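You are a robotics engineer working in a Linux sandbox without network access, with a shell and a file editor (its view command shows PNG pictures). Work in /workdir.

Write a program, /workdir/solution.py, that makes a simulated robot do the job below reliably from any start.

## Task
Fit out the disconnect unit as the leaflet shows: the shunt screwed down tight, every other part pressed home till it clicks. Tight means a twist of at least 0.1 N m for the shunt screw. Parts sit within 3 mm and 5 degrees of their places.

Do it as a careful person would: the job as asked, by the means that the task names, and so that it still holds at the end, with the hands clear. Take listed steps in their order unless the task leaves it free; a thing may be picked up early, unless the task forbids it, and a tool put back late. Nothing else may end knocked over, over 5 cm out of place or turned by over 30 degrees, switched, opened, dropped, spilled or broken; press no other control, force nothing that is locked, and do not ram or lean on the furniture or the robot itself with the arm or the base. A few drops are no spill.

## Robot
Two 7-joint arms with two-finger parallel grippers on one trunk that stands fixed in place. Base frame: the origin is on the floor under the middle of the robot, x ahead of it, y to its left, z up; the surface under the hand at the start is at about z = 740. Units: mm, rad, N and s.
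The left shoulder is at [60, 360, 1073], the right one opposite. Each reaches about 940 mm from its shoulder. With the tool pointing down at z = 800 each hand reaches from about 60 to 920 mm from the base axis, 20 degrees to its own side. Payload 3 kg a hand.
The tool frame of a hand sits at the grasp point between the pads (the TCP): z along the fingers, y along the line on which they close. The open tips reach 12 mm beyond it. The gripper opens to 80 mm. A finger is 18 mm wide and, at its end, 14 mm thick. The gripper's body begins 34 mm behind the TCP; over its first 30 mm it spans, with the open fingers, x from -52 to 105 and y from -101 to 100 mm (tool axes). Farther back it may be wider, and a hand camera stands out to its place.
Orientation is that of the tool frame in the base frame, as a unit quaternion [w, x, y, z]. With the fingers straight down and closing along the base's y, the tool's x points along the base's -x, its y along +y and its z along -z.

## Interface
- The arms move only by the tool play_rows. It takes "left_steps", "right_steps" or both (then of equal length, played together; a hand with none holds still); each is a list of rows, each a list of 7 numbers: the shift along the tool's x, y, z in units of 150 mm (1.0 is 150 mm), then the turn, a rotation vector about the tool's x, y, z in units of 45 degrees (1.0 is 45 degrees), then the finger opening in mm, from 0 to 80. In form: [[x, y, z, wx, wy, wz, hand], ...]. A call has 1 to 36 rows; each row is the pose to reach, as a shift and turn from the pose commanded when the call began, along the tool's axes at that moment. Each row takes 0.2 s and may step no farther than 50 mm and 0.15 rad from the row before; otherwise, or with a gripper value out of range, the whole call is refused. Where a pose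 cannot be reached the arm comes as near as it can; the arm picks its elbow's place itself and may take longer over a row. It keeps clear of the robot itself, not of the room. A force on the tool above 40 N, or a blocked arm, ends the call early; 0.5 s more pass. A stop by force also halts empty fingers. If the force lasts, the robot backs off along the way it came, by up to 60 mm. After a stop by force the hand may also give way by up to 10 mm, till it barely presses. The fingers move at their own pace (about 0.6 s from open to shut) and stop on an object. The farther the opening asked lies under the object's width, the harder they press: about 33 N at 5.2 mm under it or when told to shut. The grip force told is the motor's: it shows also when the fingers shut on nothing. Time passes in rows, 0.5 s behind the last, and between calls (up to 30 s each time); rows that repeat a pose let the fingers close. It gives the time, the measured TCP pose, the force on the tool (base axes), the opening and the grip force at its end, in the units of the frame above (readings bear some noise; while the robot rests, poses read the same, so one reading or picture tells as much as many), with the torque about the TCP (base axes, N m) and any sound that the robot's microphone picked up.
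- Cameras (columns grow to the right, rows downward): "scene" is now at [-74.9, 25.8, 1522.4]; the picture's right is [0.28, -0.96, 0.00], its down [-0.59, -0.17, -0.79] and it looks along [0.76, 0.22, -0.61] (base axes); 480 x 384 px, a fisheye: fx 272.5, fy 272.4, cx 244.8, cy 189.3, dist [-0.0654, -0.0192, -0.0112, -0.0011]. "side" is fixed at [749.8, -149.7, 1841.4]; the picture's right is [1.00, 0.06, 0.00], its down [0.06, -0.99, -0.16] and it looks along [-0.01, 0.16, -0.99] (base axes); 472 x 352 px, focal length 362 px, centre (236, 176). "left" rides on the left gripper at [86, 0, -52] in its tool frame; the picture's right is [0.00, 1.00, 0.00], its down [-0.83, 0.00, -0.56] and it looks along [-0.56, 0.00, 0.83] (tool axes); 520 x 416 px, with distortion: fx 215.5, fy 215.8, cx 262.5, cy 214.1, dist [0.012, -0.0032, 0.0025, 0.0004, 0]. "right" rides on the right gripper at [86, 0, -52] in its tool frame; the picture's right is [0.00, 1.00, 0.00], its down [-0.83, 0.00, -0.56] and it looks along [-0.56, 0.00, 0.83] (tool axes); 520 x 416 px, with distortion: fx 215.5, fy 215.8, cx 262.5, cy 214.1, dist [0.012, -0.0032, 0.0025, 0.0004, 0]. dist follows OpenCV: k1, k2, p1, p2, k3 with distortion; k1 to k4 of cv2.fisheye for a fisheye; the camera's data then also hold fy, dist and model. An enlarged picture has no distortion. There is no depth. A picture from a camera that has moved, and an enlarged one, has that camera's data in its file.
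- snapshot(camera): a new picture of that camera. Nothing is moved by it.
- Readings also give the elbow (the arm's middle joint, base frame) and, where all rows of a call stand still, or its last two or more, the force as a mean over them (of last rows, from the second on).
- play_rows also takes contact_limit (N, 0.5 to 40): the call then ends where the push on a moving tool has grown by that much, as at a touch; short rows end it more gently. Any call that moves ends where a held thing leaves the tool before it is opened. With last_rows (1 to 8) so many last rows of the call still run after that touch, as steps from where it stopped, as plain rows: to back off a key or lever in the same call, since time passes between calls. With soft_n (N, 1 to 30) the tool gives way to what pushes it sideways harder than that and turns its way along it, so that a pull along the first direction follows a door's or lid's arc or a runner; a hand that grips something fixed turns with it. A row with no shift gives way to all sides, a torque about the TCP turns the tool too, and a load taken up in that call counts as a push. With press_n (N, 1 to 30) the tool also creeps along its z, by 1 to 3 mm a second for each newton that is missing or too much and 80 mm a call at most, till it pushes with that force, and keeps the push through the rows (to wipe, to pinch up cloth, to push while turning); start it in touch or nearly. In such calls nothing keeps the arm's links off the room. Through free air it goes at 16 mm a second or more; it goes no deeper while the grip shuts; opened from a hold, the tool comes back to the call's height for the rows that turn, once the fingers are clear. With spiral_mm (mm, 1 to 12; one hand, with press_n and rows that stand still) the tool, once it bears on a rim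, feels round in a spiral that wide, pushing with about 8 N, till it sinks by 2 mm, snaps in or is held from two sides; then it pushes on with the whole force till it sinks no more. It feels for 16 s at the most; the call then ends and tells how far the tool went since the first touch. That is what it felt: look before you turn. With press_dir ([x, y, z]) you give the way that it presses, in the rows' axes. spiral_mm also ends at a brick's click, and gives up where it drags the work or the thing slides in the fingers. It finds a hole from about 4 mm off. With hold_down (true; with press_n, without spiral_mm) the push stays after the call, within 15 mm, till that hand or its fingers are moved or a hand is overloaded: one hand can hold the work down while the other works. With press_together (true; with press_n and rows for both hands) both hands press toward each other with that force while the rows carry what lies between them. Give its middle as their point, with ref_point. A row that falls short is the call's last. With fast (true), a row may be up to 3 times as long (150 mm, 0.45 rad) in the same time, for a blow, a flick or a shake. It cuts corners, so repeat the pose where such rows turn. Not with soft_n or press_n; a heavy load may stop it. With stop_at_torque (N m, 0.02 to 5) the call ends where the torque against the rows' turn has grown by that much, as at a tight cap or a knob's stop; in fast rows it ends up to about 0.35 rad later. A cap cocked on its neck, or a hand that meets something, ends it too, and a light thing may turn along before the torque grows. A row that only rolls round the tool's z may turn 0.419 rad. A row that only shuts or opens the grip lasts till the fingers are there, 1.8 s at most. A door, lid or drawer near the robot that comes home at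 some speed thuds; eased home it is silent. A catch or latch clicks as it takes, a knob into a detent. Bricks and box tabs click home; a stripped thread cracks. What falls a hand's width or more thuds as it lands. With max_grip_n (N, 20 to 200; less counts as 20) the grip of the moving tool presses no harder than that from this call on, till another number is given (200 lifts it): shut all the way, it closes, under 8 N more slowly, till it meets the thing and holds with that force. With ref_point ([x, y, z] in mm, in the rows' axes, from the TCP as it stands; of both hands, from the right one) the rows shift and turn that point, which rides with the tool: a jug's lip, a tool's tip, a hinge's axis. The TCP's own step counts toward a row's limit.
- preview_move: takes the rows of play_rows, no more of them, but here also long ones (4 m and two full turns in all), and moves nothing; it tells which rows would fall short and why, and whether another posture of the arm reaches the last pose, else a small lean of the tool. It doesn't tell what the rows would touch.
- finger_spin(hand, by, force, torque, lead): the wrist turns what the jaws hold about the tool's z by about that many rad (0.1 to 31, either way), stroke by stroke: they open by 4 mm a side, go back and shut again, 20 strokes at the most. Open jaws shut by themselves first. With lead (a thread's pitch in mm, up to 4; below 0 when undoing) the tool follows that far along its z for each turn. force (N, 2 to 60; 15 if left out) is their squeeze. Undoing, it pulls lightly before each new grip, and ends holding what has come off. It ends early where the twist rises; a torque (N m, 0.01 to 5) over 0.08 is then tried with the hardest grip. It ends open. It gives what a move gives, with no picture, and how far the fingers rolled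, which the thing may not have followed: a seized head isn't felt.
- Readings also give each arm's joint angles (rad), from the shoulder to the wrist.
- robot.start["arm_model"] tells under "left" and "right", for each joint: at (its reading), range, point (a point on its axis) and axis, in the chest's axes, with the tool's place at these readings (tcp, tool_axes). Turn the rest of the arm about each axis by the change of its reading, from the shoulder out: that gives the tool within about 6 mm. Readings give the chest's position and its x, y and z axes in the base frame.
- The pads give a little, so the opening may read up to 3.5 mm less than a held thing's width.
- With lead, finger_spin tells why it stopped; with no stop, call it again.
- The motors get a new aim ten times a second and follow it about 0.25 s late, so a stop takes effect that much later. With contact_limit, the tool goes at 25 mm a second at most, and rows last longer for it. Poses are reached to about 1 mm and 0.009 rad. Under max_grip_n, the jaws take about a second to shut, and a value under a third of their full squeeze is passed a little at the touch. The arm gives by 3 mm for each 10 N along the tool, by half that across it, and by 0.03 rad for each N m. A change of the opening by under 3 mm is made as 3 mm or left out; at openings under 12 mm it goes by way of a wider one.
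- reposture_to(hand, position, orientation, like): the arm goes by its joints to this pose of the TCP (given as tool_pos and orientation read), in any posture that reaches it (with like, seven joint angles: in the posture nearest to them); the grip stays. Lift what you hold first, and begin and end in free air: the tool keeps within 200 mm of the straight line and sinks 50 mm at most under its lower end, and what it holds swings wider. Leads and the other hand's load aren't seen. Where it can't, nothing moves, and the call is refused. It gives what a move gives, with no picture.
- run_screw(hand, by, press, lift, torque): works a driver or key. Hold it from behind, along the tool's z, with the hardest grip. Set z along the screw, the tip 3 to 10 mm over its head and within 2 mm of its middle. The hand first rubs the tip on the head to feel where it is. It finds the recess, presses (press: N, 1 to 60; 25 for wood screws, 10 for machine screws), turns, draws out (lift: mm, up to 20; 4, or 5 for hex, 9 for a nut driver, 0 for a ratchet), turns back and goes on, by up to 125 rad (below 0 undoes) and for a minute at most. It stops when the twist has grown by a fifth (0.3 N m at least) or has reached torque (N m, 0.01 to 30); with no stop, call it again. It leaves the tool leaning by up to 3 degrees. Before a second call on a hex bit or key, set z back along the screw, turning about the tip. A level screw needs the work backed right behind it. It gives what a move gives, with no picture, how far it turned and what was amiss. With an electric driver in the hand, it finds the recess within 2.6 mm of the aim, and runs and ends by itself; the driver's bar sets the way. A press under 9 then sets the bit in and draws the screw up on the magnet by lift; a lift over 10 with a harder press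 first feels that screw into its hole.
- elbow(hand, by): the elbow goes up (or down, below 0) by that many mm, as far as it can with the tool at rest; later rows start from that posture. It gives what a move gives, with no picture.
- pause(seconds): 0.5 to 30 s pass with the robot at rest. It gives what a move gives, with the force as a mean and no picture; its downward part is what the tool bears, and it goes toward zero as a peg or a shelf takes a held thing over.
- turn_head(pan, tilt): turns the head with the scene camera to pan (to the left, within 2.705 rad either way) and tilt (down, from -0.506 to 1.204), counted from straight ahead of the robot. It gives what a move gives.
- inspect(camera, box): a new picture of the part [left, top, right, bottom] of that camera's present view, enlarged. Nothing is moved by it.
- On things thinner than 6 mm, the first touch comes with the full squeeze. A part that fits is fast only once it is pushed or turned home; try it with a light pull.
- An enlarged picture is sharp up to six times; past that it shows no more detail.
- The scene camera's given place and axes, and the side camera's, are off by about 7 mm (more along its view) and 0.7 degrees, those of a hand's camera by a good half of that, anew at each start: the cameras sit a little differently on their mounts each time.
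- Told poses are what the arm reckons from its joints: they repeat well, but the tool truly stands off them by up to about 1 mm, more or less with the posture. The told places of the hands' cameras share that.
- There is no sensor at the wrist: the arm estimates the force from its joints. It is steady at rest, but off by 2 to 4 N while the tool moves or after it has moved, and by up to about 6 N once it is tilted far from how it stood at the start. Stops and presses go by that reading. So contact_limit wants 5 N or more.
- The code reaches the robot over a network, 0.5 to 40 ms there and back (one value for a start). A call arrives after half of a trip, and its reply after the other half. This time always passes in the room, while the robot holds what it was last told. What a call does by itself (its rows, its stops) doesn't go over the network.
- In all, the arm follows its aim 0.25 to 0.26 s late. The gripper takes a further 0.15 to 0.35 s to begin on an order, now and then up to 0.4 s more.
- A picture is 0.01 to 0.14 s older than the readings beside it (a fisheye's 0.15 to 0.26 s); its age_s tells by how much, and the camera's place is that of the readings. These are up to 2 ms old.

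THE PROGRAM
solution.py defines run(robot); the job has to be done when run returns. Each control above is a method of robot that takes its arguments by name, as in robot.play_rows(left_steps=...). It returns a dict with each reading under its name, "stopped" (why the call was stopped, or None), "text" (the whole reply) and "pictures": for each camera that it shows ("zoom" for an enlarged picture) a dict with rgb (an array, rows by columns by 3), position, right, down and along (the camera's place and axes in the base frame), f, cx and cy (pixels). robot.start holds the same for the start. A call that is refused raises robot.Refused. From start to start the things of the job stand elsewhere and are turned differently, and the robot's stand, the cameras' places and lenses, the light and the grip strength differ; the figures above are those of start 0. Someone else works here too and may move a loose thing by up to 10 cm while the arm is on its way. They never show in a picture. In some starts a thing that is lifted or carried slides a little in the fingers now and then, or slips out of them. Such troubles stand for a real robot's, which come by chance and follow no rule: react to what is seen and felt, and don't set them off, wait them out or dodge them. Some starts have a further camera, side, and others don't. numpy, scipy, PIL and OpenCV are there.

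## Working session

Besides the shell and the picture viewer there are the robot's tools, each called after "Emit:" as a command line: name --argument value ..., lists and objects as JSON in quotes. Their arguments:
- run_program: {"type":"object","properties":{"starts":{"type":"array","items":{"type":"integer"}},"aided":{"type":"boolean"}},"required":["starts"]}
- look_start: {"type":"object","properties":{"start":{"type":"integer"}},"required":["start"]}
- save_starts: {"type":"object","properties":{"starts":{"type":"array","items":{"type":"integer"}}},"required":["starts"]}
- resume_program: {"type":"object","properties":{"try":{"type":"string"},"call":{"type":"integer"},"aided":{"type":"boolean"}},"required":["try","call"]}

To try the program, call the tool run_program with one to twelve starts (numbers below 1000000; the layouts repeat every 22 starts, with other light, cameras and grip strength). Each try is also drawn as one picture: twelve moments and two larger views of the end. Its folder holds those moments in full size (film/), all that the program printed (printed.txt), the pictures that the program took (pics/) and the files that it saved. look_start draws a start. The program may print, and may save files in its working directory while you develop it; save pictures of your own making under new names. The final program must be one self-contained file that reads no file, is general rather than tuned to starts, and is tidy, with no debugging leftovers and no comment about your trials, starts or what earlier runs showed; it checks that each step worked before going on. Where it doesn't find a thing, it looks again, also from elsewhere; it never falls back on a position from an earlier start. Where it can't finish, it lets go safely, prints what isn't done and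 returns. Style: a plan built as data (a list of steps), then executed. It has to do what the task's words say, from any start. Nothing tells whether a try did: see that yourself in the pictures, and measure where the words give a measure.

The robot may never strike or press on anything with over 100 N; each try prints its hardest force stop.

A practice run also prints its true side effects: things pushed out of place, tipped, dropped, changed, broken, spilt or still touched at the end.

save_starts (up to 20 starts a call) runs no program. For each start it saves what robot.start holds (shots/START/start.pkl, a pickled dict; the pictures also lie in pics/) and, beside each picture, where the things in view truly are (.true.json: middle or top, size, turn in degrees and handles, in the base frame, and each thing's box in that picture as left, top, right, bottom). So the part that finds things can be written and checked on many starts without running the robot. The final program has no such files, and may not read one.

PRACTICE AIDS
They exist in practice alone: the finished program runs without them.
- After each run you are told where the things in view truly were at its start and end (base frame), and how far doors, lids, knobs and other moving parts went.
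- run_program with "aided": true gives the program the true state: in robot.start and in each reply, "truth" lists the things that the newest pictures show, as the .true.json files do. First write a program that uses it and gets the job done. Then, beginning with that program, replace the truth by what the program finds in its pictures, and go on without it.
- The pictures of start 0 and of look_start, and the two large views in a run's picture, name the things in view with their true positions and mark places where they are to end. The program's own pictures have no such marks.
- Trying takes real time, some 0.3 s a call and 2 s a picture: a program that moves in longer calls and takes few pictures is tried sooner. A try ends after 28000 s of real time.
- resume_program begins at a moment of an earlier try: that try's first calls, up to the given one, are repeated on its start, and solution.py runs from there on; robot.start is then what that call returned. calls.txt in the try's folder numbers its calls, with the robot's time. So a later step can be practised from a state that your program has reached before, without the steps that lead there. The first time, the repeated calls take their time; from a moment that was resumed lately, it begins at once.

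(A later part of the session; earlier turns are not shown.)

```bash
cd /workdir && cat src/4_bench.py
```

```text
# ---------------------------------------------------------------- the bench

# Where a hand's camera looks for things: the point (y counts to the hand's own side), its distance, yaw and tilt.
LOOKOUTS = [((700, 230), 370, 180, 38), ((880, 380), 480, 180, 72), ((800, 60), 340, 180, 34), ((760, 400), 350, 150, 34),
            ((720, 200), 400, 0, 0), ((600, 100), 340, 90, 20), ((600, 400), 340, 90, 20)]
ON_BENCH = [4, 4, 0.6, 0.2, 0.2, 4]     # how far a thing that stands upright may be from where it is thought to be
TUMBLED = [8, 8, 6, 12, 12, 12]         # the same for one that has fallen
HOVER = 45.0                            # how high over a thing the hand stops to look at it


def on_bench(places):
    return (abs(np.subtract(places, (780, 0))) < (225, 640)).all(1)


class Bench:
    """What is known about the things on the bench, and the arms' ways among them."""

    def __init__(self, robot):
        self.robot = robot
        self.arms = {side: Arm(robot, side) for side in ("left", "right")}
        self.poses = {}     # the things that stand somewhere
        self.stands = {}    # the trays that they were laid out on, as (pose, boxes)
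        self.handled = {}   # the things that have been picked up, and where each was last known to be
        self.fallen = set()     # those that have been found lying somewhere
        self.balked = []    # the poses of a hand at which a grip did not come off

    def columns(self, but=None):
        top = np.array([[[400, -900, 0], [1200, 900, BENCH_TOP]]])
        return ([(np.eye(4), top), *self.stands.values()]
                + [(pose, boxes_of(kind_of(name).solids)) for name, pose in self.poses.items() if name != but])

    def note(self, name, pose):
        self.poses[name], kind = pose, kind_of(name)
        if kind.stand and abs(pose[2, 3] - BENCH_TOP - kind.rest) < 2.5 and pose[2, 2] > 0.99:
            self.stands[name] = pose, boxes_of(kind.stand)

    def forget(self, name):
        """Forgets where a thing is, and what may have been moved with it. Returns the things to look for."""
        kind, lost = kind_of(name), [name]
        if name in self.stands and name not in self.handled:
            mates = [other for other in self.stands if kind_of(other).side == kind.side]
            self.stands = {other: stand for other, stand in self.stands.items() if other not in mates}
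            lost = [other for other in mates if other not in self.handled]
        self.poses = {other: pose for other, pose in self.poses.items() if other not in (*lost, kind.base)}
        return [kind.base] + [name] * (name in self.handled) if kind.base else lost

    def holder(self, name):
        return next((arm for arm in self.arms.values() if arm.held == name), None)

    def other(self, arm):
        return self.arms["left" if arm.side == "right" else "right"]

    def by_side(self, side):
        """The arms, the one of that side first."""
        return self.arms[side], self.other(self.arms[side])

    def by_nearness(self, pose):
        return self.by_side("left" if pose[1, 3] > 0 else "right")

    def sight(self, picture, name):
        """A thing in a picture, with all that may hide it."""
        arm, screens = picture.arm, [(picture.tool, hand_boxes(picture.opening)[:-1])]
        screens += [(self.other(arm).pose, hand_boxes(self.other(arm).opening))]
        screens += [(raised(pose, -1), boxes) for pose, boxes in self.stands.values()]
        others = {**self.poses, **({arm.held: picture.tool @ arm.hold} if arm.held else {})}
        for other, pose in others.items():
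            kind = kind_of(other)
            if other != name and (name != "unit" or distance(pose, self.poses.get(name, pose)) < 250):
                screens.append((raised(pose, -1), boxes_of([solid for solid in kind.solids if solid.colour or not kind.clear])))
        return Sight(picture.hues() if kind_of(name).shiny else picture, kind_of(name).solids, screens)

    # ---- ways

    def gap(self, arm, pose, columns):
        """How far the hand and what it holds stay from the columns."""
        points = [surface_points(hand_boxes(arm.jaws), 16)]
        if arm.held:
            points.append(carry(arm.hold, surface_points(boxes_of(kind_of(arm.held).solids), 16)))
        return clearance(carry(pose, np.vstack(points)), columns)

    def route(self, arm, goal):
        """Stops on a way to the goal that leads over whatever stands between, clear of the other hand and within reach."""
        start, other = arm.aim, self.other(arm)
        columns = self.columns() + [(other.pose, hand_boxes(other.jaws))]
        if other.held:
            columns.append((other.pose @ other.hold, boxes_of(kind_of(other.held).solids)))
        needed = min(20, self.gap(arm, start, columns) - 1, self.gap(arm, goal, columns) - 1)
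        lowest_slack = min(0, arm.slack(start), arm.slack(goal)) - 6

        def drawn_in(pose, height, pull):
            inward = (arm.shoulder - pose[:3, 3])[:2]
            return shift(*inward * pull / norm(inward), max(0, BENCH_TOP + height - pose[2, 3])) @ pose

        ways = sorted(itertools.product((0, 140, 190, 240, 290, 340, 400, 460), (0, 40, 80, 140, 220)), key=sum)
        for height, pull in ways:
            stops = [start, drawn_in(start, height, 0), drawn_in(start, height, pull), drawn_in(goal, height, pull),
                     drawn_in(goal, height, 0), goal]
            for route in (stops, stops[:1] + stops[2:4] + stops[5:]):
                route = [b for a, b in zip(route, route[1:]) if not np.allclose(a, b)] + [goal]
                poses = arm.through(route, 20)
                if (all(arm.slack(pose) >= lowest_slack for pose in poses)
                        and all(self.gap(arm, pose, columns) >= needed for pose in poses)):
                    return route
        raise Trouble(f"the {arm.side} arm finds no free way")

    def travel(self, arm, goal):
        if not np.allclose(arm.aim, goal) or abs(arm.jaws - arm.opening) > 12:
            arm.move(*self.route(arm, goal))
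            log("joints", arm.side, arm.joints)  # DEV
            if arm.wound():
                self.park(arm)
                arm.move(*self.route(arm, goal))

    def park(self, arm):
        """Takes the hand to its resting place, and the arm into its easy posture."""
        goal = shift(720, 470 * arm.sign, 1220 if arm.held == "driver" else 1070) @ pointing(-90 * arm.sign, 0)
        if distance(arm.pose, goal) > 5:
            arm.play(arm.through(self.route(arm, goal), 30))
        if distance(arm.pose, goal) > 5 or abs(arm.joints - EASY_POSTURE).max() > 1:
            if arm.reply["stopped"] or arm.pose[2, 3] < goal[2, 3] - 120:
                raise Trouble(f"the {arm.side} arm does not get away from the work")
            log("UNWIND", arm.side, arm.joints, six(arm.pose))  # DEV
            arm.unwind(goal)
            log("unwound", arm.side, arm.joints, six(arm.pose))  # DEV

    def plain_view(self, arm):
        """The nearest pose, turned as now, at which the camera sees nothing but bench and trays behind the held thing."""
        things = [(pose, boxes_of(kind_of(name).solids)) for name, pose in self.poses.items()]
        around = carry(arm.hold, surface_points(boxes_of(kind_of(arm.held).solids) + [[-3], [3]], 12))
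        for way in sorted(itertools.product(range(-160, 41, 40), range(-80, 81, 40), range(0, 121, 30)), key=norm):
            tool = shift(*way) @ arm.aim
            behind = any(np.isfinite(ray_entries((inv(pose) @ tool @ arm.mount)[:3, 3], carry(inv(pose) @ tool, around), boxes)).any()
                         for pose, boxes in things)
            if not behind and (not any(way) or tool[0, 3] > 640 and arm.slack(tool) > 0 and self.gap(arm, tool, self.columns()) > 15):
                return tool
        return arm.aim

    def use(self, side):
        """The arm of that side, with the other one out of its way."""
        self.park(self.other(self.arms[side]))
        return self.arms[side]

    # ---- finding

    def close_look(self, arm, name, pose, margin=8.0):
        corners = np.vstack([solid.corners for solid in kind_of(name).solids if solid.colour])
        return arm.look(carry(pose, corners), margin)

    def measure(self, arm, name, guess, radius=10.0):
        """The thing's pose from where the camera is now, or None if it isn't seen near the guess."""
        sight = self.sight(self.close_look(arm, name, guess, radius + 3), name)
        near = align(sight, guess, radius)
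        eye, spot = sight.picture.camera[:3, 3], kind_of(name).spot
        near[:3, 3] = eye + (near[:3, 3] - eye) * (guess[2, 3] - eye[2]) / (near[2, 3] - eye[2])
        spread = [4, 4, 1, 2, 2, 4] if name in self.fallen else ON_BENCH
        fits = (fit_pose([sight], start, spread, about=shift(*carry(start, spot))) for start in (guess, near))
        pose, share = max(fits, key=lambda fitted: fitted[1])
        log("measured", name, difference(guess, pose), round(share, 2), keep=(sight, pose))  # DEV
        return pose if share > 0.5 else None

    def look_again(self, arm, name):
        """Measures a thing anew from where the camera is, or else looks for it elsewhere. Returns whether it was there."""
        seen = self.measure(arm, name, self.poses[name])
        if seen is None:
            self.find(arm, self.forget(name))
        else:
            self.note(name, seen)
        return seen is not None

    def spot(self, arm, picture, name):
        """Looks all over a picture for a thing that stands as it was laid out."""
        kind = kind_of(name)
        taken = [(pose, boxes_of(kind_of(other).solids)) for other, pose in self.poses.items()]

        def free(places, _):
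            return on_bench(places) & (ground(places, taken) < BENCH_TOP + kind.rest + 3)

        best, least = None, 0.68
        for guess in search(picture, kind, [kind.laid_out()], free):
            screens = [(raised(guess, -1), boxes_of(kind.stand))] if kind.stand else []
            sight = self.sight(self.close_look(arm, name, guess, 14), name)._replace(screens=screens)
            back = inv(sight.picture.camera)
            for angle in range(0, kind.symmetry, 90):
                pose, share = fit_pose([sight], guess @ turn(z=angle), [5, 5, 2, 0.3, 0.3, 6], (4, 3, 2, 1.2, 0.8))
                share *= len(outline(sight, back @ pose).points) / max(len(outline(sight, back @ pose, margin=-999).points), 1)
                log('spot', name, six(pose)[[0, 1, 2, 5]], round(share, 2))  # DEV
                if share > least and all(distance(pose, other) > 14 for other, _ in taken):
                    best, least = pose, share
            if least > 0.85:
                break
        if best is not None:
            self.note(name, shift(*best[:2, 3], BENCH_TOP + kind.rest) @ turn(z=heading(best) % kind.symmetry - kind.symmetry))

    def vantages(self, arm, point, away):
        """Poses from which the camera looks at a point, each from another side."""
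        columns = self.columns()
        for yaw in (180, 60, 120, 0, 210):
            views = (arm.facing(point, far, -yaw * arm.sign, tilt) for far in (away, away + 60) for tilt in (20, 5, 35, 50, 65))
            yield from itertools.islice((view for view in views if arm.slack(view) > 5 and self.gap(arm, view, columns) > 25), 1)

    def lying(self, picture, name, around=None, keep=8):
        """The likeliest poses of a thing that may lie anyhow on the bench or on other things, in all or around a point."""
        kind, columns = kind_of(name), self.columns()

        def borne(places, height):
            near = on_bench(places) if around is None else norm(places - around[:2], axis=1) < 25
            return near & (kind.clear | (abs(ground(places, columns) - height + 3) < 9))

        lies = [kind.laid_out(), *itertools.product(BENCH_TOP + np.arange(0, 73, 18), kind.tumbles())]
        return search(picture, kind, lies, borne, keep)

    def fit_lying(self, name, sights, guesses, rough=True):
        """The pose near one of the guesses that suits the pictures best, and the share of the outlines that is seen so."""

        def merit(fitted):
            buried = BENCH_TOP - min(carry(fitted[0], solid.corners)[:, 2].min() for solid in kind.solids)
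            length = sum(len(outline(sight, inv(sight.picture.camera) @ fitted[0]).points) for sight in sights)
            return (fitted[1] - 0.4 - 0.03 * max(0, buried - 3)) * length

        kind = kind_of(name)
        reaches = ((16, 11, 8) * kind.bulky + (6, 4, 3, 2)) * rough + (1.5, 1.2, 0.8, 0.5)
        return max((fit_pose(sights, guess, TUMBLED, reaches, about=shift(*carry(guess, kind.spot))) for guess in guesses), key=merit)

    def spot_fallen(self, arm, picture, name):
        """Looks all over a picture for a thing that has fallen, then at the likeliest places from close by and two sides."""
        kind, leads = kind_of(name), []
        for guess in self.lying(picture, name, keep=40):
            point = carry(guess, kind.spot)
            apart = (norm(point - carry(other, kind.spot)) > 25 + kind.radius() * (share > 0.75) for other, share in leads)
            if len(leads) < 6 and all(apart):
                sight = self.sight(arm.look(point, kind.radius() + 15), name)
                leads.append(self.fit_lying(name, [sight], [guess] + self.lying(sight.picture, name, point)))
                log("lead", name, six(leads[-1][0]), round(leads[-1][1], 2), keep=(sight, leads[-1][0]))  # DEV
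        for guess, share in sorted(leads, key=lambda lead: -lead[1])[:3]:
            if share > 0.5:
                sights, guesses, point = [], [guess], carry(guess, kind.spot)
                for view in itertools.islice(self.vantages(arm, point, 120 + kind.radius()), 2):
                    self.travel(arm, view)
                    sights.append(self.sight(arm.look(point, kind.radius() + 20), name))
                    guesses += self.lying(sights[-1].picture, name, point)
                pose, _ = self.fit_lying(name, sights, guesses)
                pose, share = self.fit_lying(name, sights, [pose @ alike for alike in kind.near_likenesses()], rough=False)
                for sight in sights: log("fallen", name, six(pose), round(share, 2), keep=(sight, pose))  # DEV
                if share > 0.62:
                    self.fallen.add(name)
                    return self.note(name, kind.levelled(pose))

    def find(self, arm, names):
        """Looks for the things from one lookout after another; for one that has been handled, first where it last was."""
        arm.jaws = arm.jaws if arm.held else 80.0
        views = [(view, self.handled[name][:3, 3]) for name in names if name in self.handled
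                 for view in itertools.islice(self.vantages(arm, [*self.handled[name][:2, 3], BENCH_TOP], 280), 2)]
        views += [(arm.facing((x, y * arm.sign, BENCH_TOP), away, -yaw * arm.sign, tilt), None) for (x, y), away, yaw, tilt in LOOKOUTS]
        for view, point in views:
            names = [name for name in names if name not in self.poses]
            if names:
                self.travel(arm, view)
                picture = arm.look() if point is None else arm.look([*point[:2], BENCH_TOP], 160)
                for name in names:
                    (self.spot_fallen if name in self.handled else self.spot)(arm, picture, name)

    def locate(self, name):
        """Where the thing is; both hands look for it if that isn't known."""
        kind = kind_of(name)
        if name not in self.poses and kind.base:
            self.note(name, raised(self.locate(kind.base), kind.rest))
        for arm in self.by_nearness(self.handled[name]) if name in self.handled else self.by_side(kind.side):
            if name not in self.poses:
                self.find(self.use(arm.side), [name])
        if name not in self.poses:
            raise Trouble(f"the {name} is not to be found")
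        return self.poses[name]

    def calibrate(self, arm):
        """Works out how the camera sits on the hand: its turn from three views of the unit, its place from the fingers."""
        unit, sights, seen = self.poses["unit"], [], []
        for yaw, tilt, opening in ((180, 30, 30), (90, -15, 55), (0, -12, 76)):
            arm.jaws, columns = float(opening), self.columns()
            views = (arm.facing(carry(unit, (0, 0, 45)), away, -yaw * arm.sign, tilt) for away in range(170, 400, 30))
            self.travel(arm, next(pose for pose in views if self.gap(arm, pose, columns) > 25))
            sights.append(self.sight(arm.look(), "unit"))
            pose, _ = fit_pose(sights[-1:], align(sights[-1], unit, 24), [15, 15, 15, 1, 1, 2], (5, 4, 3, 2, 1.2, 0.7))
            seen.append(inv(sights[-1].picture.camera) @ pose)
        pictures = [sight.picture for sight in sights]

        def unit_views(numbers):
            return [inv(picture.tool @ arm.told_mount @ offset(numbers)) @ unit @ offset(numbers[6:]) for picture in pictures]

        spread, corners = np.array([4, 4, 6, 0.6, 0.6, 0.6, 8, 8, 1, 0.1, 0.1, 3]), [[-80, -30, 47], [-80, 30, 47], [80, 0, 60]]
        start = least_squares(lambda numbers: np.r_[numbers / spread, np.ravel(
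            [carry(a, corners) - carry(b, corners) for a, b in zip(unit_views(numbers), seen)])], np.zeros(12)).x
        numbers, share = fit(sights, unit_views, spread, (2, 1.2, 0.7, 0.5), start)
        mount = arm.told_mount @ offset(numbers)
        fingers = [Sight(picture, finger_solids(picture.opening), []) for picture in pictures]
        finer, finger_share = fit(fingers, lambda six: [inv(mount @ offset(six))] * 3, [1, 1, 1, 0.02, 0.02, 0.05], (2, 1.2, 0.8, 0.5))
        if share < 0.6 or finger_share < 0.4:
            raise Trouble(f"the {arm.side} camera does not show the unit and the fingers where they should be")
        arm.mount, self.poses["unit"] = mount @ offset(finer), unit @ offset(numbers[6:])
        log("calibrated", arm.side, numbers, share, finer, finger_share)  # DEV

    # ---- grasps

    def awkwardness(self, arm, tool, opening, columns):
        """How badly a pose of the hand suits the arm's reach and the room among the columns; infinite if not at all."""
        slack = min(arm.slack(tool), arm.slack(raised(tool, HOVER)))
        if slack < -8:
            return np.inf
        fingers, body = (clearance(carry(tool, points), columns) for points in hand_points(opening))
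        if fingers < -0.5 or body < 3:
            return np.inf
        return (max(0, 12 - slack) / 8 + max(0, -slack) + 3 * max(0, 2 - fingers) + max(0, 14 - body) / 2
                + 20 * abs(tool[2, 1]) + abs(arm.yaw(tool) + 120 * arm.sign) / 900
                + sum(4 for other in self.balked if norm(difference(tool, other)) < 20))

    def taking(self, arm, name, pose, gap=TAKE_GAP):
        """A surcharge on grasps: how awkward it is for the arm to hold the thing so at this pose."""
        boxes = boxes_of(kind_of(name).solids)
        columns = self.columns(but=name) + [(raised(pose, -under), boxes) for under in ((0,) if upright(pose) else (0, 8, 16, 28))]
        return lambda grasp: self.awkwardness(arm, pose @ inv(grasp.hold), grasp.width + gap, columns)

    def leaving(self, arm, name, place):
        """A surcharge on grasps: how awkward it is for the arm to leave the thing at this place, turned as suits it best."""
        there = self.taking(arm, name, place, LEAVE_GAP)
        return lambda grasp: cost_of(choose(name, [grasp._replace(cost=0)], there))

    def suited(self, arm, name, places, grasps):
        """Those of the grasps by which the arm can leave the thing at one of the places, the best first."""
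        ways = [self.leaving(arm, name, place) for place in places]
        return by_cost(grasp._replace(cost=grasp.cost + min(way(grasp) + rank for rank, way in enumerate(ways))) for grasp in grasps)

    def free_places(self, arm, name):
        """Places on this arm's side of the bench that are clear of all else; first those with room for a hand all round."""
        kind, columns = kind_of(name), self.columns(but=name)[1:]
        points, hand = surface_points(boxes_of(kind.solids), 15), surface_points([[(-95, -95, 35), (95, 95, 35)]], 15)
        spots = [shift(x, y * arm.sign, BENCH_TOP) for y in (280, 360, 440, 200, 500, 560) for x in (740, 680, 800, 630)]
        spots.sort(key=lambda spot: clearance(carry(spot, hand), columns) < 5)
        places = (raised(spot, kind.foot) @ turn(z=yaw) for spot in spots for yaw in (90, 0, 45, 135))
        return (place for place in places if clearance(carry(place, points), columns) > 25)
```

```bash
cd /workdir && cat src/5a_steps.py src/5b_passing.py
```

```text
# ---------------------------------------------------------------- picking and placing

# Where a seat is felt for, along the pads and across them.
HOPS = [(0, 0), (1.3, 0), (-1.3, 0), (0, 1.1), (0, -1.1), (2.6, 0), (-2.6, 0)]


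def squared(kind, hold):
    """A hold, with the thing turned flat to the pads and midway between them."""
    side = hold[:3, :2] @ hold[1, :2] if kind.symmetry == 1 else hold[:3, abs(hold[1, :2]).argmax()]
    side = side * np.sign(side[1]) / norm(side)
    flat = turn(*np.degrees(np.cross(side, (0, 1, 0))) / np.sinc(np.arccos(min(side[1], 1)) / np.pi)) @ hold
    return shift(y=-flat[1, 3]) @ flat


def slid_by(before, after):
    """The shift and turn, about the middle of the pads, that lead from one hold to another."""
    return difference(shift(z=PAD_DEPTH), after @ inv(before) @ shift(z=PAD_DEPTH))


def fit_in_jaws(sight, kind, hold):
    """How a thing sits between the jaws in a picture, and the share of it that is seen so; it last sat as hold says."""
    tool = sight.picture.tool
    pads = tool @ shift(z=PAD_DEPTH)
    settled, slid, free = ([slip, 0.5, slip, kind.wobble, pitch, 0.4] for slip, pitch in ((0.4, 3), (2, 4), (6, 15)))
    fits = [fit_pose([sight], tool @ hold, settled, (1.2, 0.7, 0.5), about=pads),
            fit_pose([sight], tool @ hold, slid, about=pads)]

    def merit(fitted):
        moved = slid_by(hold, inv(tool) @ fitted[0])
        doubt = 0.04 * np.tanh(norm(moved[:3])) + norm(moved[:3]) / 100 + norm(moved[3:]) / 200
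        ways = [way for way in np.cross(pads[:3, 1], fitted[0][:3, :3].T) if norm(way) > 0.6]
        return (fitted[1] + share_across(sight, fitted[0], ways)) / 2 - doubt

    if max(map(merit, fits)) < 0.88:
        starts = [tool @ hold]
        if norm(slid_by(hold, squared(kind, hold))) > 3:
            starts.append(tool @ squared(kind, hold))
            fits += [fit_pose([sight], pads @ turn(z=twist) @ inv(pads) @ starts[0], [3, 1, 3, 6, 8, 6], about=pads)
                     for twist in range(-24, 25, 6)]
        fits += [fit_pose([sight], guess, slid, (2, 1.2, 0.7, 0.5), about=pads)
                 for start in starts for guess in slides(sight, start, pads)]
    pose, share = best = max(fits, key=merit)
    finer = fit_pose([sight], pose, free, (1, 0.7, 0.5, 0.4, 0.3, 0.3), about=pads)
    if finer[1] > share - 0.02 and (best is not fits[0] or distance(finer[0], pose) > 1.6):
        pose, share = finer
    return inv(tool) @ pose, share


def look_in_hand(bench, arm, stay=False):
    """Sees how the held thing sits between the jaws now; in doubt, once more with nothing but bench behind it."""
    name, kind = arm.held, kind_of(arm.held)
    for plain in (False,) if stay or kind.bulky else (True,) if kind.shiny else (False, True):
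        if plain:
            bench.travel(arm, bench.plain_view(arm))
        arm.check_hold()
        sight = bench.sight(bench.close_look(arm, name, arm.pose @ arm.hold, 12), name)
        hold, share = fit_in_jaws(sight, kind, arm.hold)
        moved = slid_by(arm.hold, hold)
        log("in hand", name, moved, round(share, 2), keep=(sight, arm.pose @ hold))  # DEV
        if share > 0.7 and norm(moved[:3]) < 1.5 and norm(moved[3:]) < 4:
            break
    if share < 0.5:
        raise Trouble(f"the {name} is not seen between the jaws")
    arm.hold = hold


def plan_grasp(bench, name, wanted, seat=None):
    """An arm and a grasp that take the thing to the seat, or else to where it can be put aside, or else to the other hand."""
    pose, kind = bench.locate(name), kind_of(name)
    arms = bench.by_side(kind.side)
    goals = [] if seat is None else [seat, *(bench.poses["unit"] @ rest for rest in kind.rests)]
    plans = [(arm, grasps_of, [bench.leaving(arm, name, goal)]) for goal in goals for arm in arms]
    if name in bench.fallen:
        plans += [(arm, pinches_of, [passing(name, wanted(bench.other(arm)))]) for arm in arms]
    if upright(pose):
        plans += [(arm, grasps_of, []) for arm in arms]
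    for arm, ways, sequel in plans:
        if grasp := choose(name, ways(name), bench.taking(arm, name, pose), *sequel):
            return arm, grasp
    return None, None


def touches(name, pose):
    """Poses of the shut fingers at which their lowest edge lies on top of the thing."""
    boxes = boxes_of(kind_of(name).solids)
    for part in (0, 0.8, -0.8):
        under = carry(pose, (part * boxes[:, 1, 0].max(), 0, kind_of(name).spot[2]))
        eye = under + (0, 0, 300)
        top = eye - (0, 0, 300 * ray_entries(carry(inv(pose), eye), carry(inv(pose), [under]), boxes).min())
        for yaw, tilt, lean in itertools.product(range(0, 360, 15), range(-60, 61, 6), (0, 12, -12, 24, -24)):
            attitude = pointing(yaw, tilt) @ turn(x=lean)
            yield shift(*top) @ attitude @ shift(*FINGER_END * np.sign(attitude[2, :3].round(3)))


def drag(bench, name):
    """The shut fingers press on a thing that lies on the bare bench and slide it to where a grip fits."""
    kind, pose = kind_of(name), bench.poses[name]
    arm, others, boxes = bench.use(bench.by_nearness(pose)[0].side), bench.columns(but=name), boxes_of(kind.solids)

    def awkwardness(tool, way=(0, 0)):
        return bench.awkwardness(arm, shift(*way, 1) @ tool, 0, others + [(shift(*way) @ pose, boxes)])

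    def ease(way):
        ways = grasps_of(name) if upright(pose) else pinches_of(name)
        return cost_of(choose(name, ways, bench.taking(arm, name, shift(*way) @ pose))) + norm(way) / 40

    bare = carry(pose, skin(name))[:, 2].min() < BENCH_TOP + 4
    tools = sorted((tool for tool in touches(name, pose) if bare and awkwardness(tool) < np.inf), key=awkwardness)
    ways = [carry(turn(z=angle), (length, 0, 0))[:2] for length in (30, 50, 90, 130) for angle in range(0, 360, 20)]
    ways = [way for way in ways if tools and on_bench([pose[:2, 3] + way - (60, 0), pose[:2, 3] + way]).all() and all(
        clearance(carry(shift(*way * part) @ pose, surface_points(boxes, 8)), others[1:]) > 8 * part for part in np.arange(1, 6) / 5)]
    for _, way in sorted((ease(way), tuple(way)) for way in ways):
        for tool in tools:
            if all(awkwardness(tool, np.multiply(way, part)) < np.inf for part in np.arange(1, 6) / 5):
                arm.jaws = 0.0
                bench.travel(arm, raised(tool, HOVER))
                if bench.look_again(arm, name) and distance(pose, bench.poses[name]) < 8:
                    arm.move(raised(bench.poses[name] @ inv(pose) @ tool, 20))
                    arm.feel_to(raised(arm.aim, -23), 6)
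                    log("drag", six(tool), way, awkwardness(tool))  # DEV
                    arm.press(8, way=way)
                    arm.press(2)
                    arm.move(raised(arm.aim, HOVER))
                    bench.forget(name)
                return
    bench.forget(name)
    raise Trouble(f"no hand can get at the {name}")


def lift(bench, arm, name, grasp):
    """Takes the thing by this grasp and lifts it, unless it has moved or something is in the way. Returns whether it did."""
    bench.use(arm.side)
    pose, arm.jaws = bench.poses[name], min(grasp.width + TAKE_GAP, 80.0)
    bench.travel(arm, raised(pose @ inv(grasp.hold), HOVER))
    if not bench.look_again(arm, name):
        return False
    seen = bench.poses[name]
    log("seen", name, difference(pose, seen), "tool", six(seen @ inv(grasp.hold)), grasp.width)  # DEV
    if distance(pose, seen) > 6 or norm(difference(pose, seen)[3:]) > 5:
        return False
    tool = seen @ inv(grasp.hold)
    arm.move(raised(tool, 25))
    bench.balked.append(tool)
    if not arm.feel_to(tool, 10):
        if distance(arm.pose, tool) > 2:
            arm.move(raised(arm.aim, HOVER))
            return False
        arm.play([raised(arm.aim, 1)])
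    bench.handled[name] = bench.poses.pop(name)
    arm.held, arm.hold = name, inv(arm.pose) @ bench.handled[name]
    arm.set_jaws(0)
    arm.move(raised(tool, kind_of(name).sunk + 3), step=6)
    arm.move(raised(arm.aim, 30))
    arm.check_hold()
    bench.balked.pop()
    return True


def bring_out(bench, name):
    """Where no proper grip fits, the thing is pinched anyhow and set down in the open, or else dragged there."""
    pose = bench.poses[name]
    pinches = list(rough_pinches(name, pose)) if name in bench.fallen else []
    for arm in bench.by_nearness(pose):
        there = bench.taking(arm, name, pose)
        for grasp in by_cost(grasp._replace(cost=grasp.cost + there(grasp)) for grasp in pinches)[:1]:
            log("rough", name, arm.side, six(pose @ inv(grasp.hold)), round(grasp.width, 1), round(grasp.cost, 1))  # DEV
            if lift(bench, arm, name, grasp):
                set_down(bench, arm)
                bench.forget(name)
            return
    drag(bench, name)


def pick(bench, name, wanted, seat=None):
    """Takes the thing in a way that suits the seat, or that leads on to a wanted grasp, and lifts it. Returns the arm."""
    for _ in range(6):
        arm, grasp = plan_grasp(bench, name, wanted, seat)
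        if not grasp:
            bring_out(bench, name)
        elif lift(bench, arm, name, grasp):
            return arm
    raise Trouble(f"the {name} could not be picked up")


def measure_unit(bench, arm):
    """The unit's pose as this arm reckons it in its present posture."""
    sight = bench.sight(arm.look(), "unit")
    pose, share = fit_pose([sight], bench.poses["unit"], [1.5, 1.5, 0.7, 0.05, 0.05, 0.3], (2, 1.2, 0.7, 0.5))
    log("unit", difference(bench.poses["unit"], pose), round(share, 2), keep=(sight, pose))  # DEV
    if share < 0.45:
        raise Trouble("the unit is not seen where it was")
    return pose


def place_for(bench, arm, places):
    """The first of the places to which the arm can bring what it holds, turned as suits it best; None if there is none."""
    for place in places:
        if twin := choose(arm.held, [Grasp(arm.hold, arm.opening, 0)], bench.taking(arm, arm.held, place, LEAVE_GAP)):
            return place @ inv(twin.hold) @ arm.hold
    return None


def hover_over(bench, arm, place, height):
    """Carries the held thing to this height over a place, and sees again how it sits between the jaws."""
    over = raised(place @ inv(arm.hold), height)
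    bench.travel(arm, over)
    look_in_hand(bench, arm)
    bench.travel(arm, over)


def bring(bench, arm, seat):
    """Brings the held thing to just over a seat on the unit. Returns the seat as this arm reckons it."""
    clear = kind_of(arm.held).foot + kind_of(arm.held).skirt
    hover_over(bench, arm, seat, clear + 25)
    seat = measure_unit(bench, arm) @ inv(bench.poses["unit"]) @ seat
    arm.settle(raised(seat @ inv(arm.hold), clear + 4))
    return seat


def lower(arm, seat):
    """Lowers the held thing till it touches. Returns how high over the seat it is then."""
    arm.feel_to(raised(arm.aim, -height_over(arm, seat) - 3), 6, 2.5)
    arm.check_hold()
    log("lowered", (arm.pose @ arm.hold - seat)[:3, 3], arm.force)  # DEV
    return height_over(arm, seat)


def height_over(arm, seat):
    return (arm.pose @ arm.hold - seat)[2, 3]


def landings(arm, seat):
    """Lowers the held thing onto its seat, and then again and again a little aside. Yields its height each time."""
    for hop in HOPS:
        if any(hop):
            aside = carry(turn(z=heading(arm.aim)), (*hop, height_over(arm, seat) + 2.5))
            arm.settle(shift(*aside) @ seat @ inv(arm.hold))
        yield lower(arm, seat)


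def sink(arm, seat, depth):
    """Lowers the held thing into a loose seat of this depth. Where it lands on the rim, it hops round till it goes in."""
    for height in landings(arm, seat):
        while height > 1.5 and lower(arm, seat) < height - 2:
            height = height_over(arm, seat)
        if height_over(arm, seat) < min(depth / 2, 4):
            return
    raise Trouble(f"the {arm.held} does not sink into its place")


def let_go(bench, arm, pose):
    name, arm.held, clear = arm.held, None, raised(arm.aim, HOVER)
    arm.set_jaws(arm.opening + LEAVE_GAP + 1)
    bench.note(name, pose)
    bench.handled[name] = pose
    arm.play(arm.between(arm.aim, raised(clear, 20 - HOVER), 10))
    arm.move(clear)


def set_down(bench, arm):
    """Sets the held thing down by feel on a free part of the bench, upright if the hand can be turned so."""
    name, places = arm.held, list(bench.free_places(arm, arm.held))
    place = place_for(bench, arm, places)
    if place is None:
        place = shift(*places[0][:3, 3] + (0, 0, 30)) @ pointing(-120 * arm.sign, 0) @ arm.hold
    bench.travel(arm, raised(place @ inv(arm.hold), 30))
    arm.feel_to(raised(arm.aim, -90), 6)
    let_go(bench, arm, place)
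    if not upright(place) or not kind_of(name).steady:
        bench.forget(name)


def put_aside(bench, arm, rests=()):
    """Sets the held thing down at one of these poses on the unit, or on its stand, or on the bench. Returns whether it can."""
    name, kind = arm.held, kind_of(arm.held)
    if (place := place_for(bench, arm, [bench.poses["unit"] @ rest for rest in rests])) is not None:
        place = bring(bench, arm, place)
        lower(arm, place)
        let_go(bench, arm, place)
    elif name in bench.stands and (place := place_for(bench, arm, bench.stands[name][:1])) is not None:
        hover_over(bench, arm, place, kind.sunk + 20)
        arm.settle(raised(place @ inv(arm.hold), kind.sunk + 2))
        sink(arm, place, 4)
        let_go(bench, arm, place)
    elif kind.steady and place_for(bench, arm, bench.free_places(arm, name)) is not None:
        set_down(bench, arm)
    return not arm.held


def fetch(bench, name, seat):
    """Gets the thing to just over its seat on the unit. Returns the arm and the seat as it reckons it."""
    seat = bench.poses["unit"] @ seat
    wanted = functools.cache(lambda arm: bench.suited(arm, name, [seat], grasps_of(name)[::3]))
    for _ in range(5):
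        arm = bench.holder(name) or pick(bench, name, wanted, seat)
        look_in_hand(bench, arm)
        place = place_for(bench, arm, [seat])
        if place is not None:
            return arm, bring(bench, arm, place)
        if not put_aside(bench, arm, kind_of(name).rests) and not pass_on(bench, arm, wanted):
            set_down(bench, arm)
    raise Trouble(f"no way to hold the {name} suits its place")


def lay_in(bench, name, seat, depth):
    """Lowers a thing into a seat of this depth, where it lies loose."""
    arm, place = fetch(bench, name, seat)
    sink(arm, place, depth)
    let_go(bench, arm, bench.poses["unit"] @ seat)


def press_home(bench, name, seat):
    """Presses a thing into its seat till it clicks; hard only once it is off the rim."""
    arm, place = fetch(bench, name, seat)
    arm.clicked, barely = False, max(1.0, float(arm.force[2]) + 2)
    for _ in landings(arm, place):
        arm.press(12, 3)
        log("pressed", name, 12, {}, (arm.pose @ arm.hold - place)[:3, 3], arm.force, arm.clicked)  # DEV
        if height_over(arm, place) < max(9, kind_of(name).foot - 1.5):
            break
        arm.press(barely, 2)
    else:
        raise Trouble(f"the {name} does not enter its seat")
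    for force, options in ((24, {}), (30, {}), (30, {"spiral_mm": 2.5})):
        if not arm.clicked:
            arm.press(force, 3, **options)
            log("pressed", name, force, options, (arm.pose @ arm.hold - place)[:3, 3], arm.force, arm.clicked)  # DEV
    arm.press(barely, 2)
    if not arm.clicked or height_over(arm, place) > 3.5:
        raise Trouble(f"the {name} has not clicked home")
    let_go(bench, arm, bench.poses["unit"] @ seat)
    if not arm.clicked:
        raise Trouble(f"the {name} has popped out again")



# ---------------------------------------------------------------- from hand to hand

MEETING = np.array([660, -30, BENCH_TOP + 140])     # the lowest point at which the hands meet
STAND_OFF = 110.0                                   # how far back along its fingers a hand waits for the other


def strain(arm, tool):
    """How awkward a pose of the hand in free air is for the arm: best with the fingers ahead, down and toward the other side."""
    fingers, steep = tool[:3, 2], abs(tool[2, 1])
    if fingers[2] > 0.6 or steep > 0.8 or arm.slack(tool) < 10:
        return np.inf
    return norm(fingers - (0.4, -0.7 * arm.sign, -0.6)) ** 2 + steep + (wrap(heading(tool) + 70 * arm.sign) / 120) ** 4


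def meetings(name, arms, holds):
    """Pairs of a cost and a pose of a thing at which both arms can hold it so, the best first. A big thing is best upright."""
    tools, step, toll = [inv(hold) for hold in holds], *((20, 1) if kind_of(name).bulky else (30, 0.3))
    leans = [(0, turn())] + [(abs(steps) * toll, turn(*tool[:3, 1] * step * steps))
                             for tool in tools for steps in range(-4, 5) if steps]
    rated = []
    for (cost, lean), yaw in itertools.product(leans, range(0, 360, 15)):
        pose = shift(*MEETING) @ turn(z=yaw) @ lean @ shift(*-(tools[0] + tools[1])[:3, 3] / 2)
        rated.append((cost + sum(strain(arm, pose @ tool) for arm, tool in zip(arms, tools)), pose))
    return sorted((pair for pair in rated if pair[0] < np.inf), key=lambda pair: pair[0])


def passing(name, wanted):
    """A surcharge on grasps: how tight it is for the other hand to take over by one of the wanted ones."""
    return lambda held: cost_of(choose(name, wanted[:30], lambda grasp: 2 * crowding(held, grasp)))


def hand_over(bench, giver, taker, grasp):
    """The taker, which stands by, grips what the giver holds; the giver lets go and draws back."""
    name, guess = giver.held, giver.pose @ giver.hold
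    taker.move(guess @ inv(grasp.hold) @ shift(z=-45))
    sight = bench.sight(bench.close_look(taker, name, guess), name)
    about = shift(*(giver.pose - sight.picture.camera)[:3, 3]) @ sight.picture.camera
    seen, share = fit_pose([sight], guess, [2, 2, 0.5, 1.5, 1.5, 1.5], (4, 3, 2, 1.2, 0.7, 0.5), about=about)
    log("meeting", taker.side, name, difference(guess, seen), round(share, 2), keep=(sight, seen))  # DEV
    if share < 0.5:
        raise Trouble(f"the {name} is not seen in the {giver.side} hand")
    tool = seen @ inv(grasp.hold)
    taker.move(tool @ shift(z=-35), step=12)
    if not taker.feel_to(tool, 10) and distance(taker.pose, tool) > 2:
        raise Trouble(f"something is in the {taker.side} hand's way to the {name}")
    taker.set_jaws(0)
    if taker.opening < SHUT:
        raise Trouble(f"the {taker.side} hand has missed the {name}")
    taker.held, taker.hold, giver.held = name, squared(kind_of(name), inv(taker.pose) @ seen), None
    giver.set_jaws(giver.opening + TAKE_GAP)
    giver.play(giver.between(giver.aim, giver.aim @ shift(z=-STAND_OFF), 12))


def pass_on(bench, giver, wanted):
    """Passes the held thing to the other hand, into a wanted grasp or on the way to one. Returns whether it can."""
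    name, taker = giver.held, bench.other(bench.use(giver.side))
    beside = functools.partial(crowding, Grasp(giver.hold, giver.opening + 2, 0))

    def places(grasp):
        return meetings(name, (giver, taker), (giver.hold, grasp.hold))

    def strained(grasp):
        return min((cost for cost, _ in places(grasp)), default=np.inf)

    def room(pose):
        ways = itertools.product(((giver, giver.hold), (taker, grasp.hold)), (0, STAND_OFF))
        return min(bench.gap(arm, pose @ inv(hold) @ shift(z=-back), bench.columns()) for (arm, hold), back in ways)

    grasp = (choose(name, wanted(taker), beside, strained)
             or choose(name, pinches_of(name), beside, passing(name, wanted(giver)), strained))
    log("pass", name, giver.side, six(inv(giver.hold)), grasp and (six(inv(grasp.hold)), grasp.width, grasp.cost))  # DEV
    for _, lowest in places(grasp)[:12] if grasp else ():
        taker.jaws = min(grasp.width + TAKE_GAP, 80.0)
        pose = next(pose for pose in (raised(lowest, 20 * step) for step in itertools.count()) if room(pose) > 35)
        if giver.reaches(bench.route(giver, pose @ inv(giver.hold))):
            bench.travel(giver, pose @ inv(giver.hold))
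            look_in_hand(bench, giver, stay=True)
            tool = giver.pose @ giver.hold @ inv(grasp.hold)
            if taker.reaches(bench.route(taker, tool @ shift(z=-STAND_OFF)) + [tool]):
                bench.travel(taker, tool @ shift(z=-STAND_OFF))
                hand_over(bench, giver, taker, grasp)
                bench.park(giver)
                return True
    return False
```

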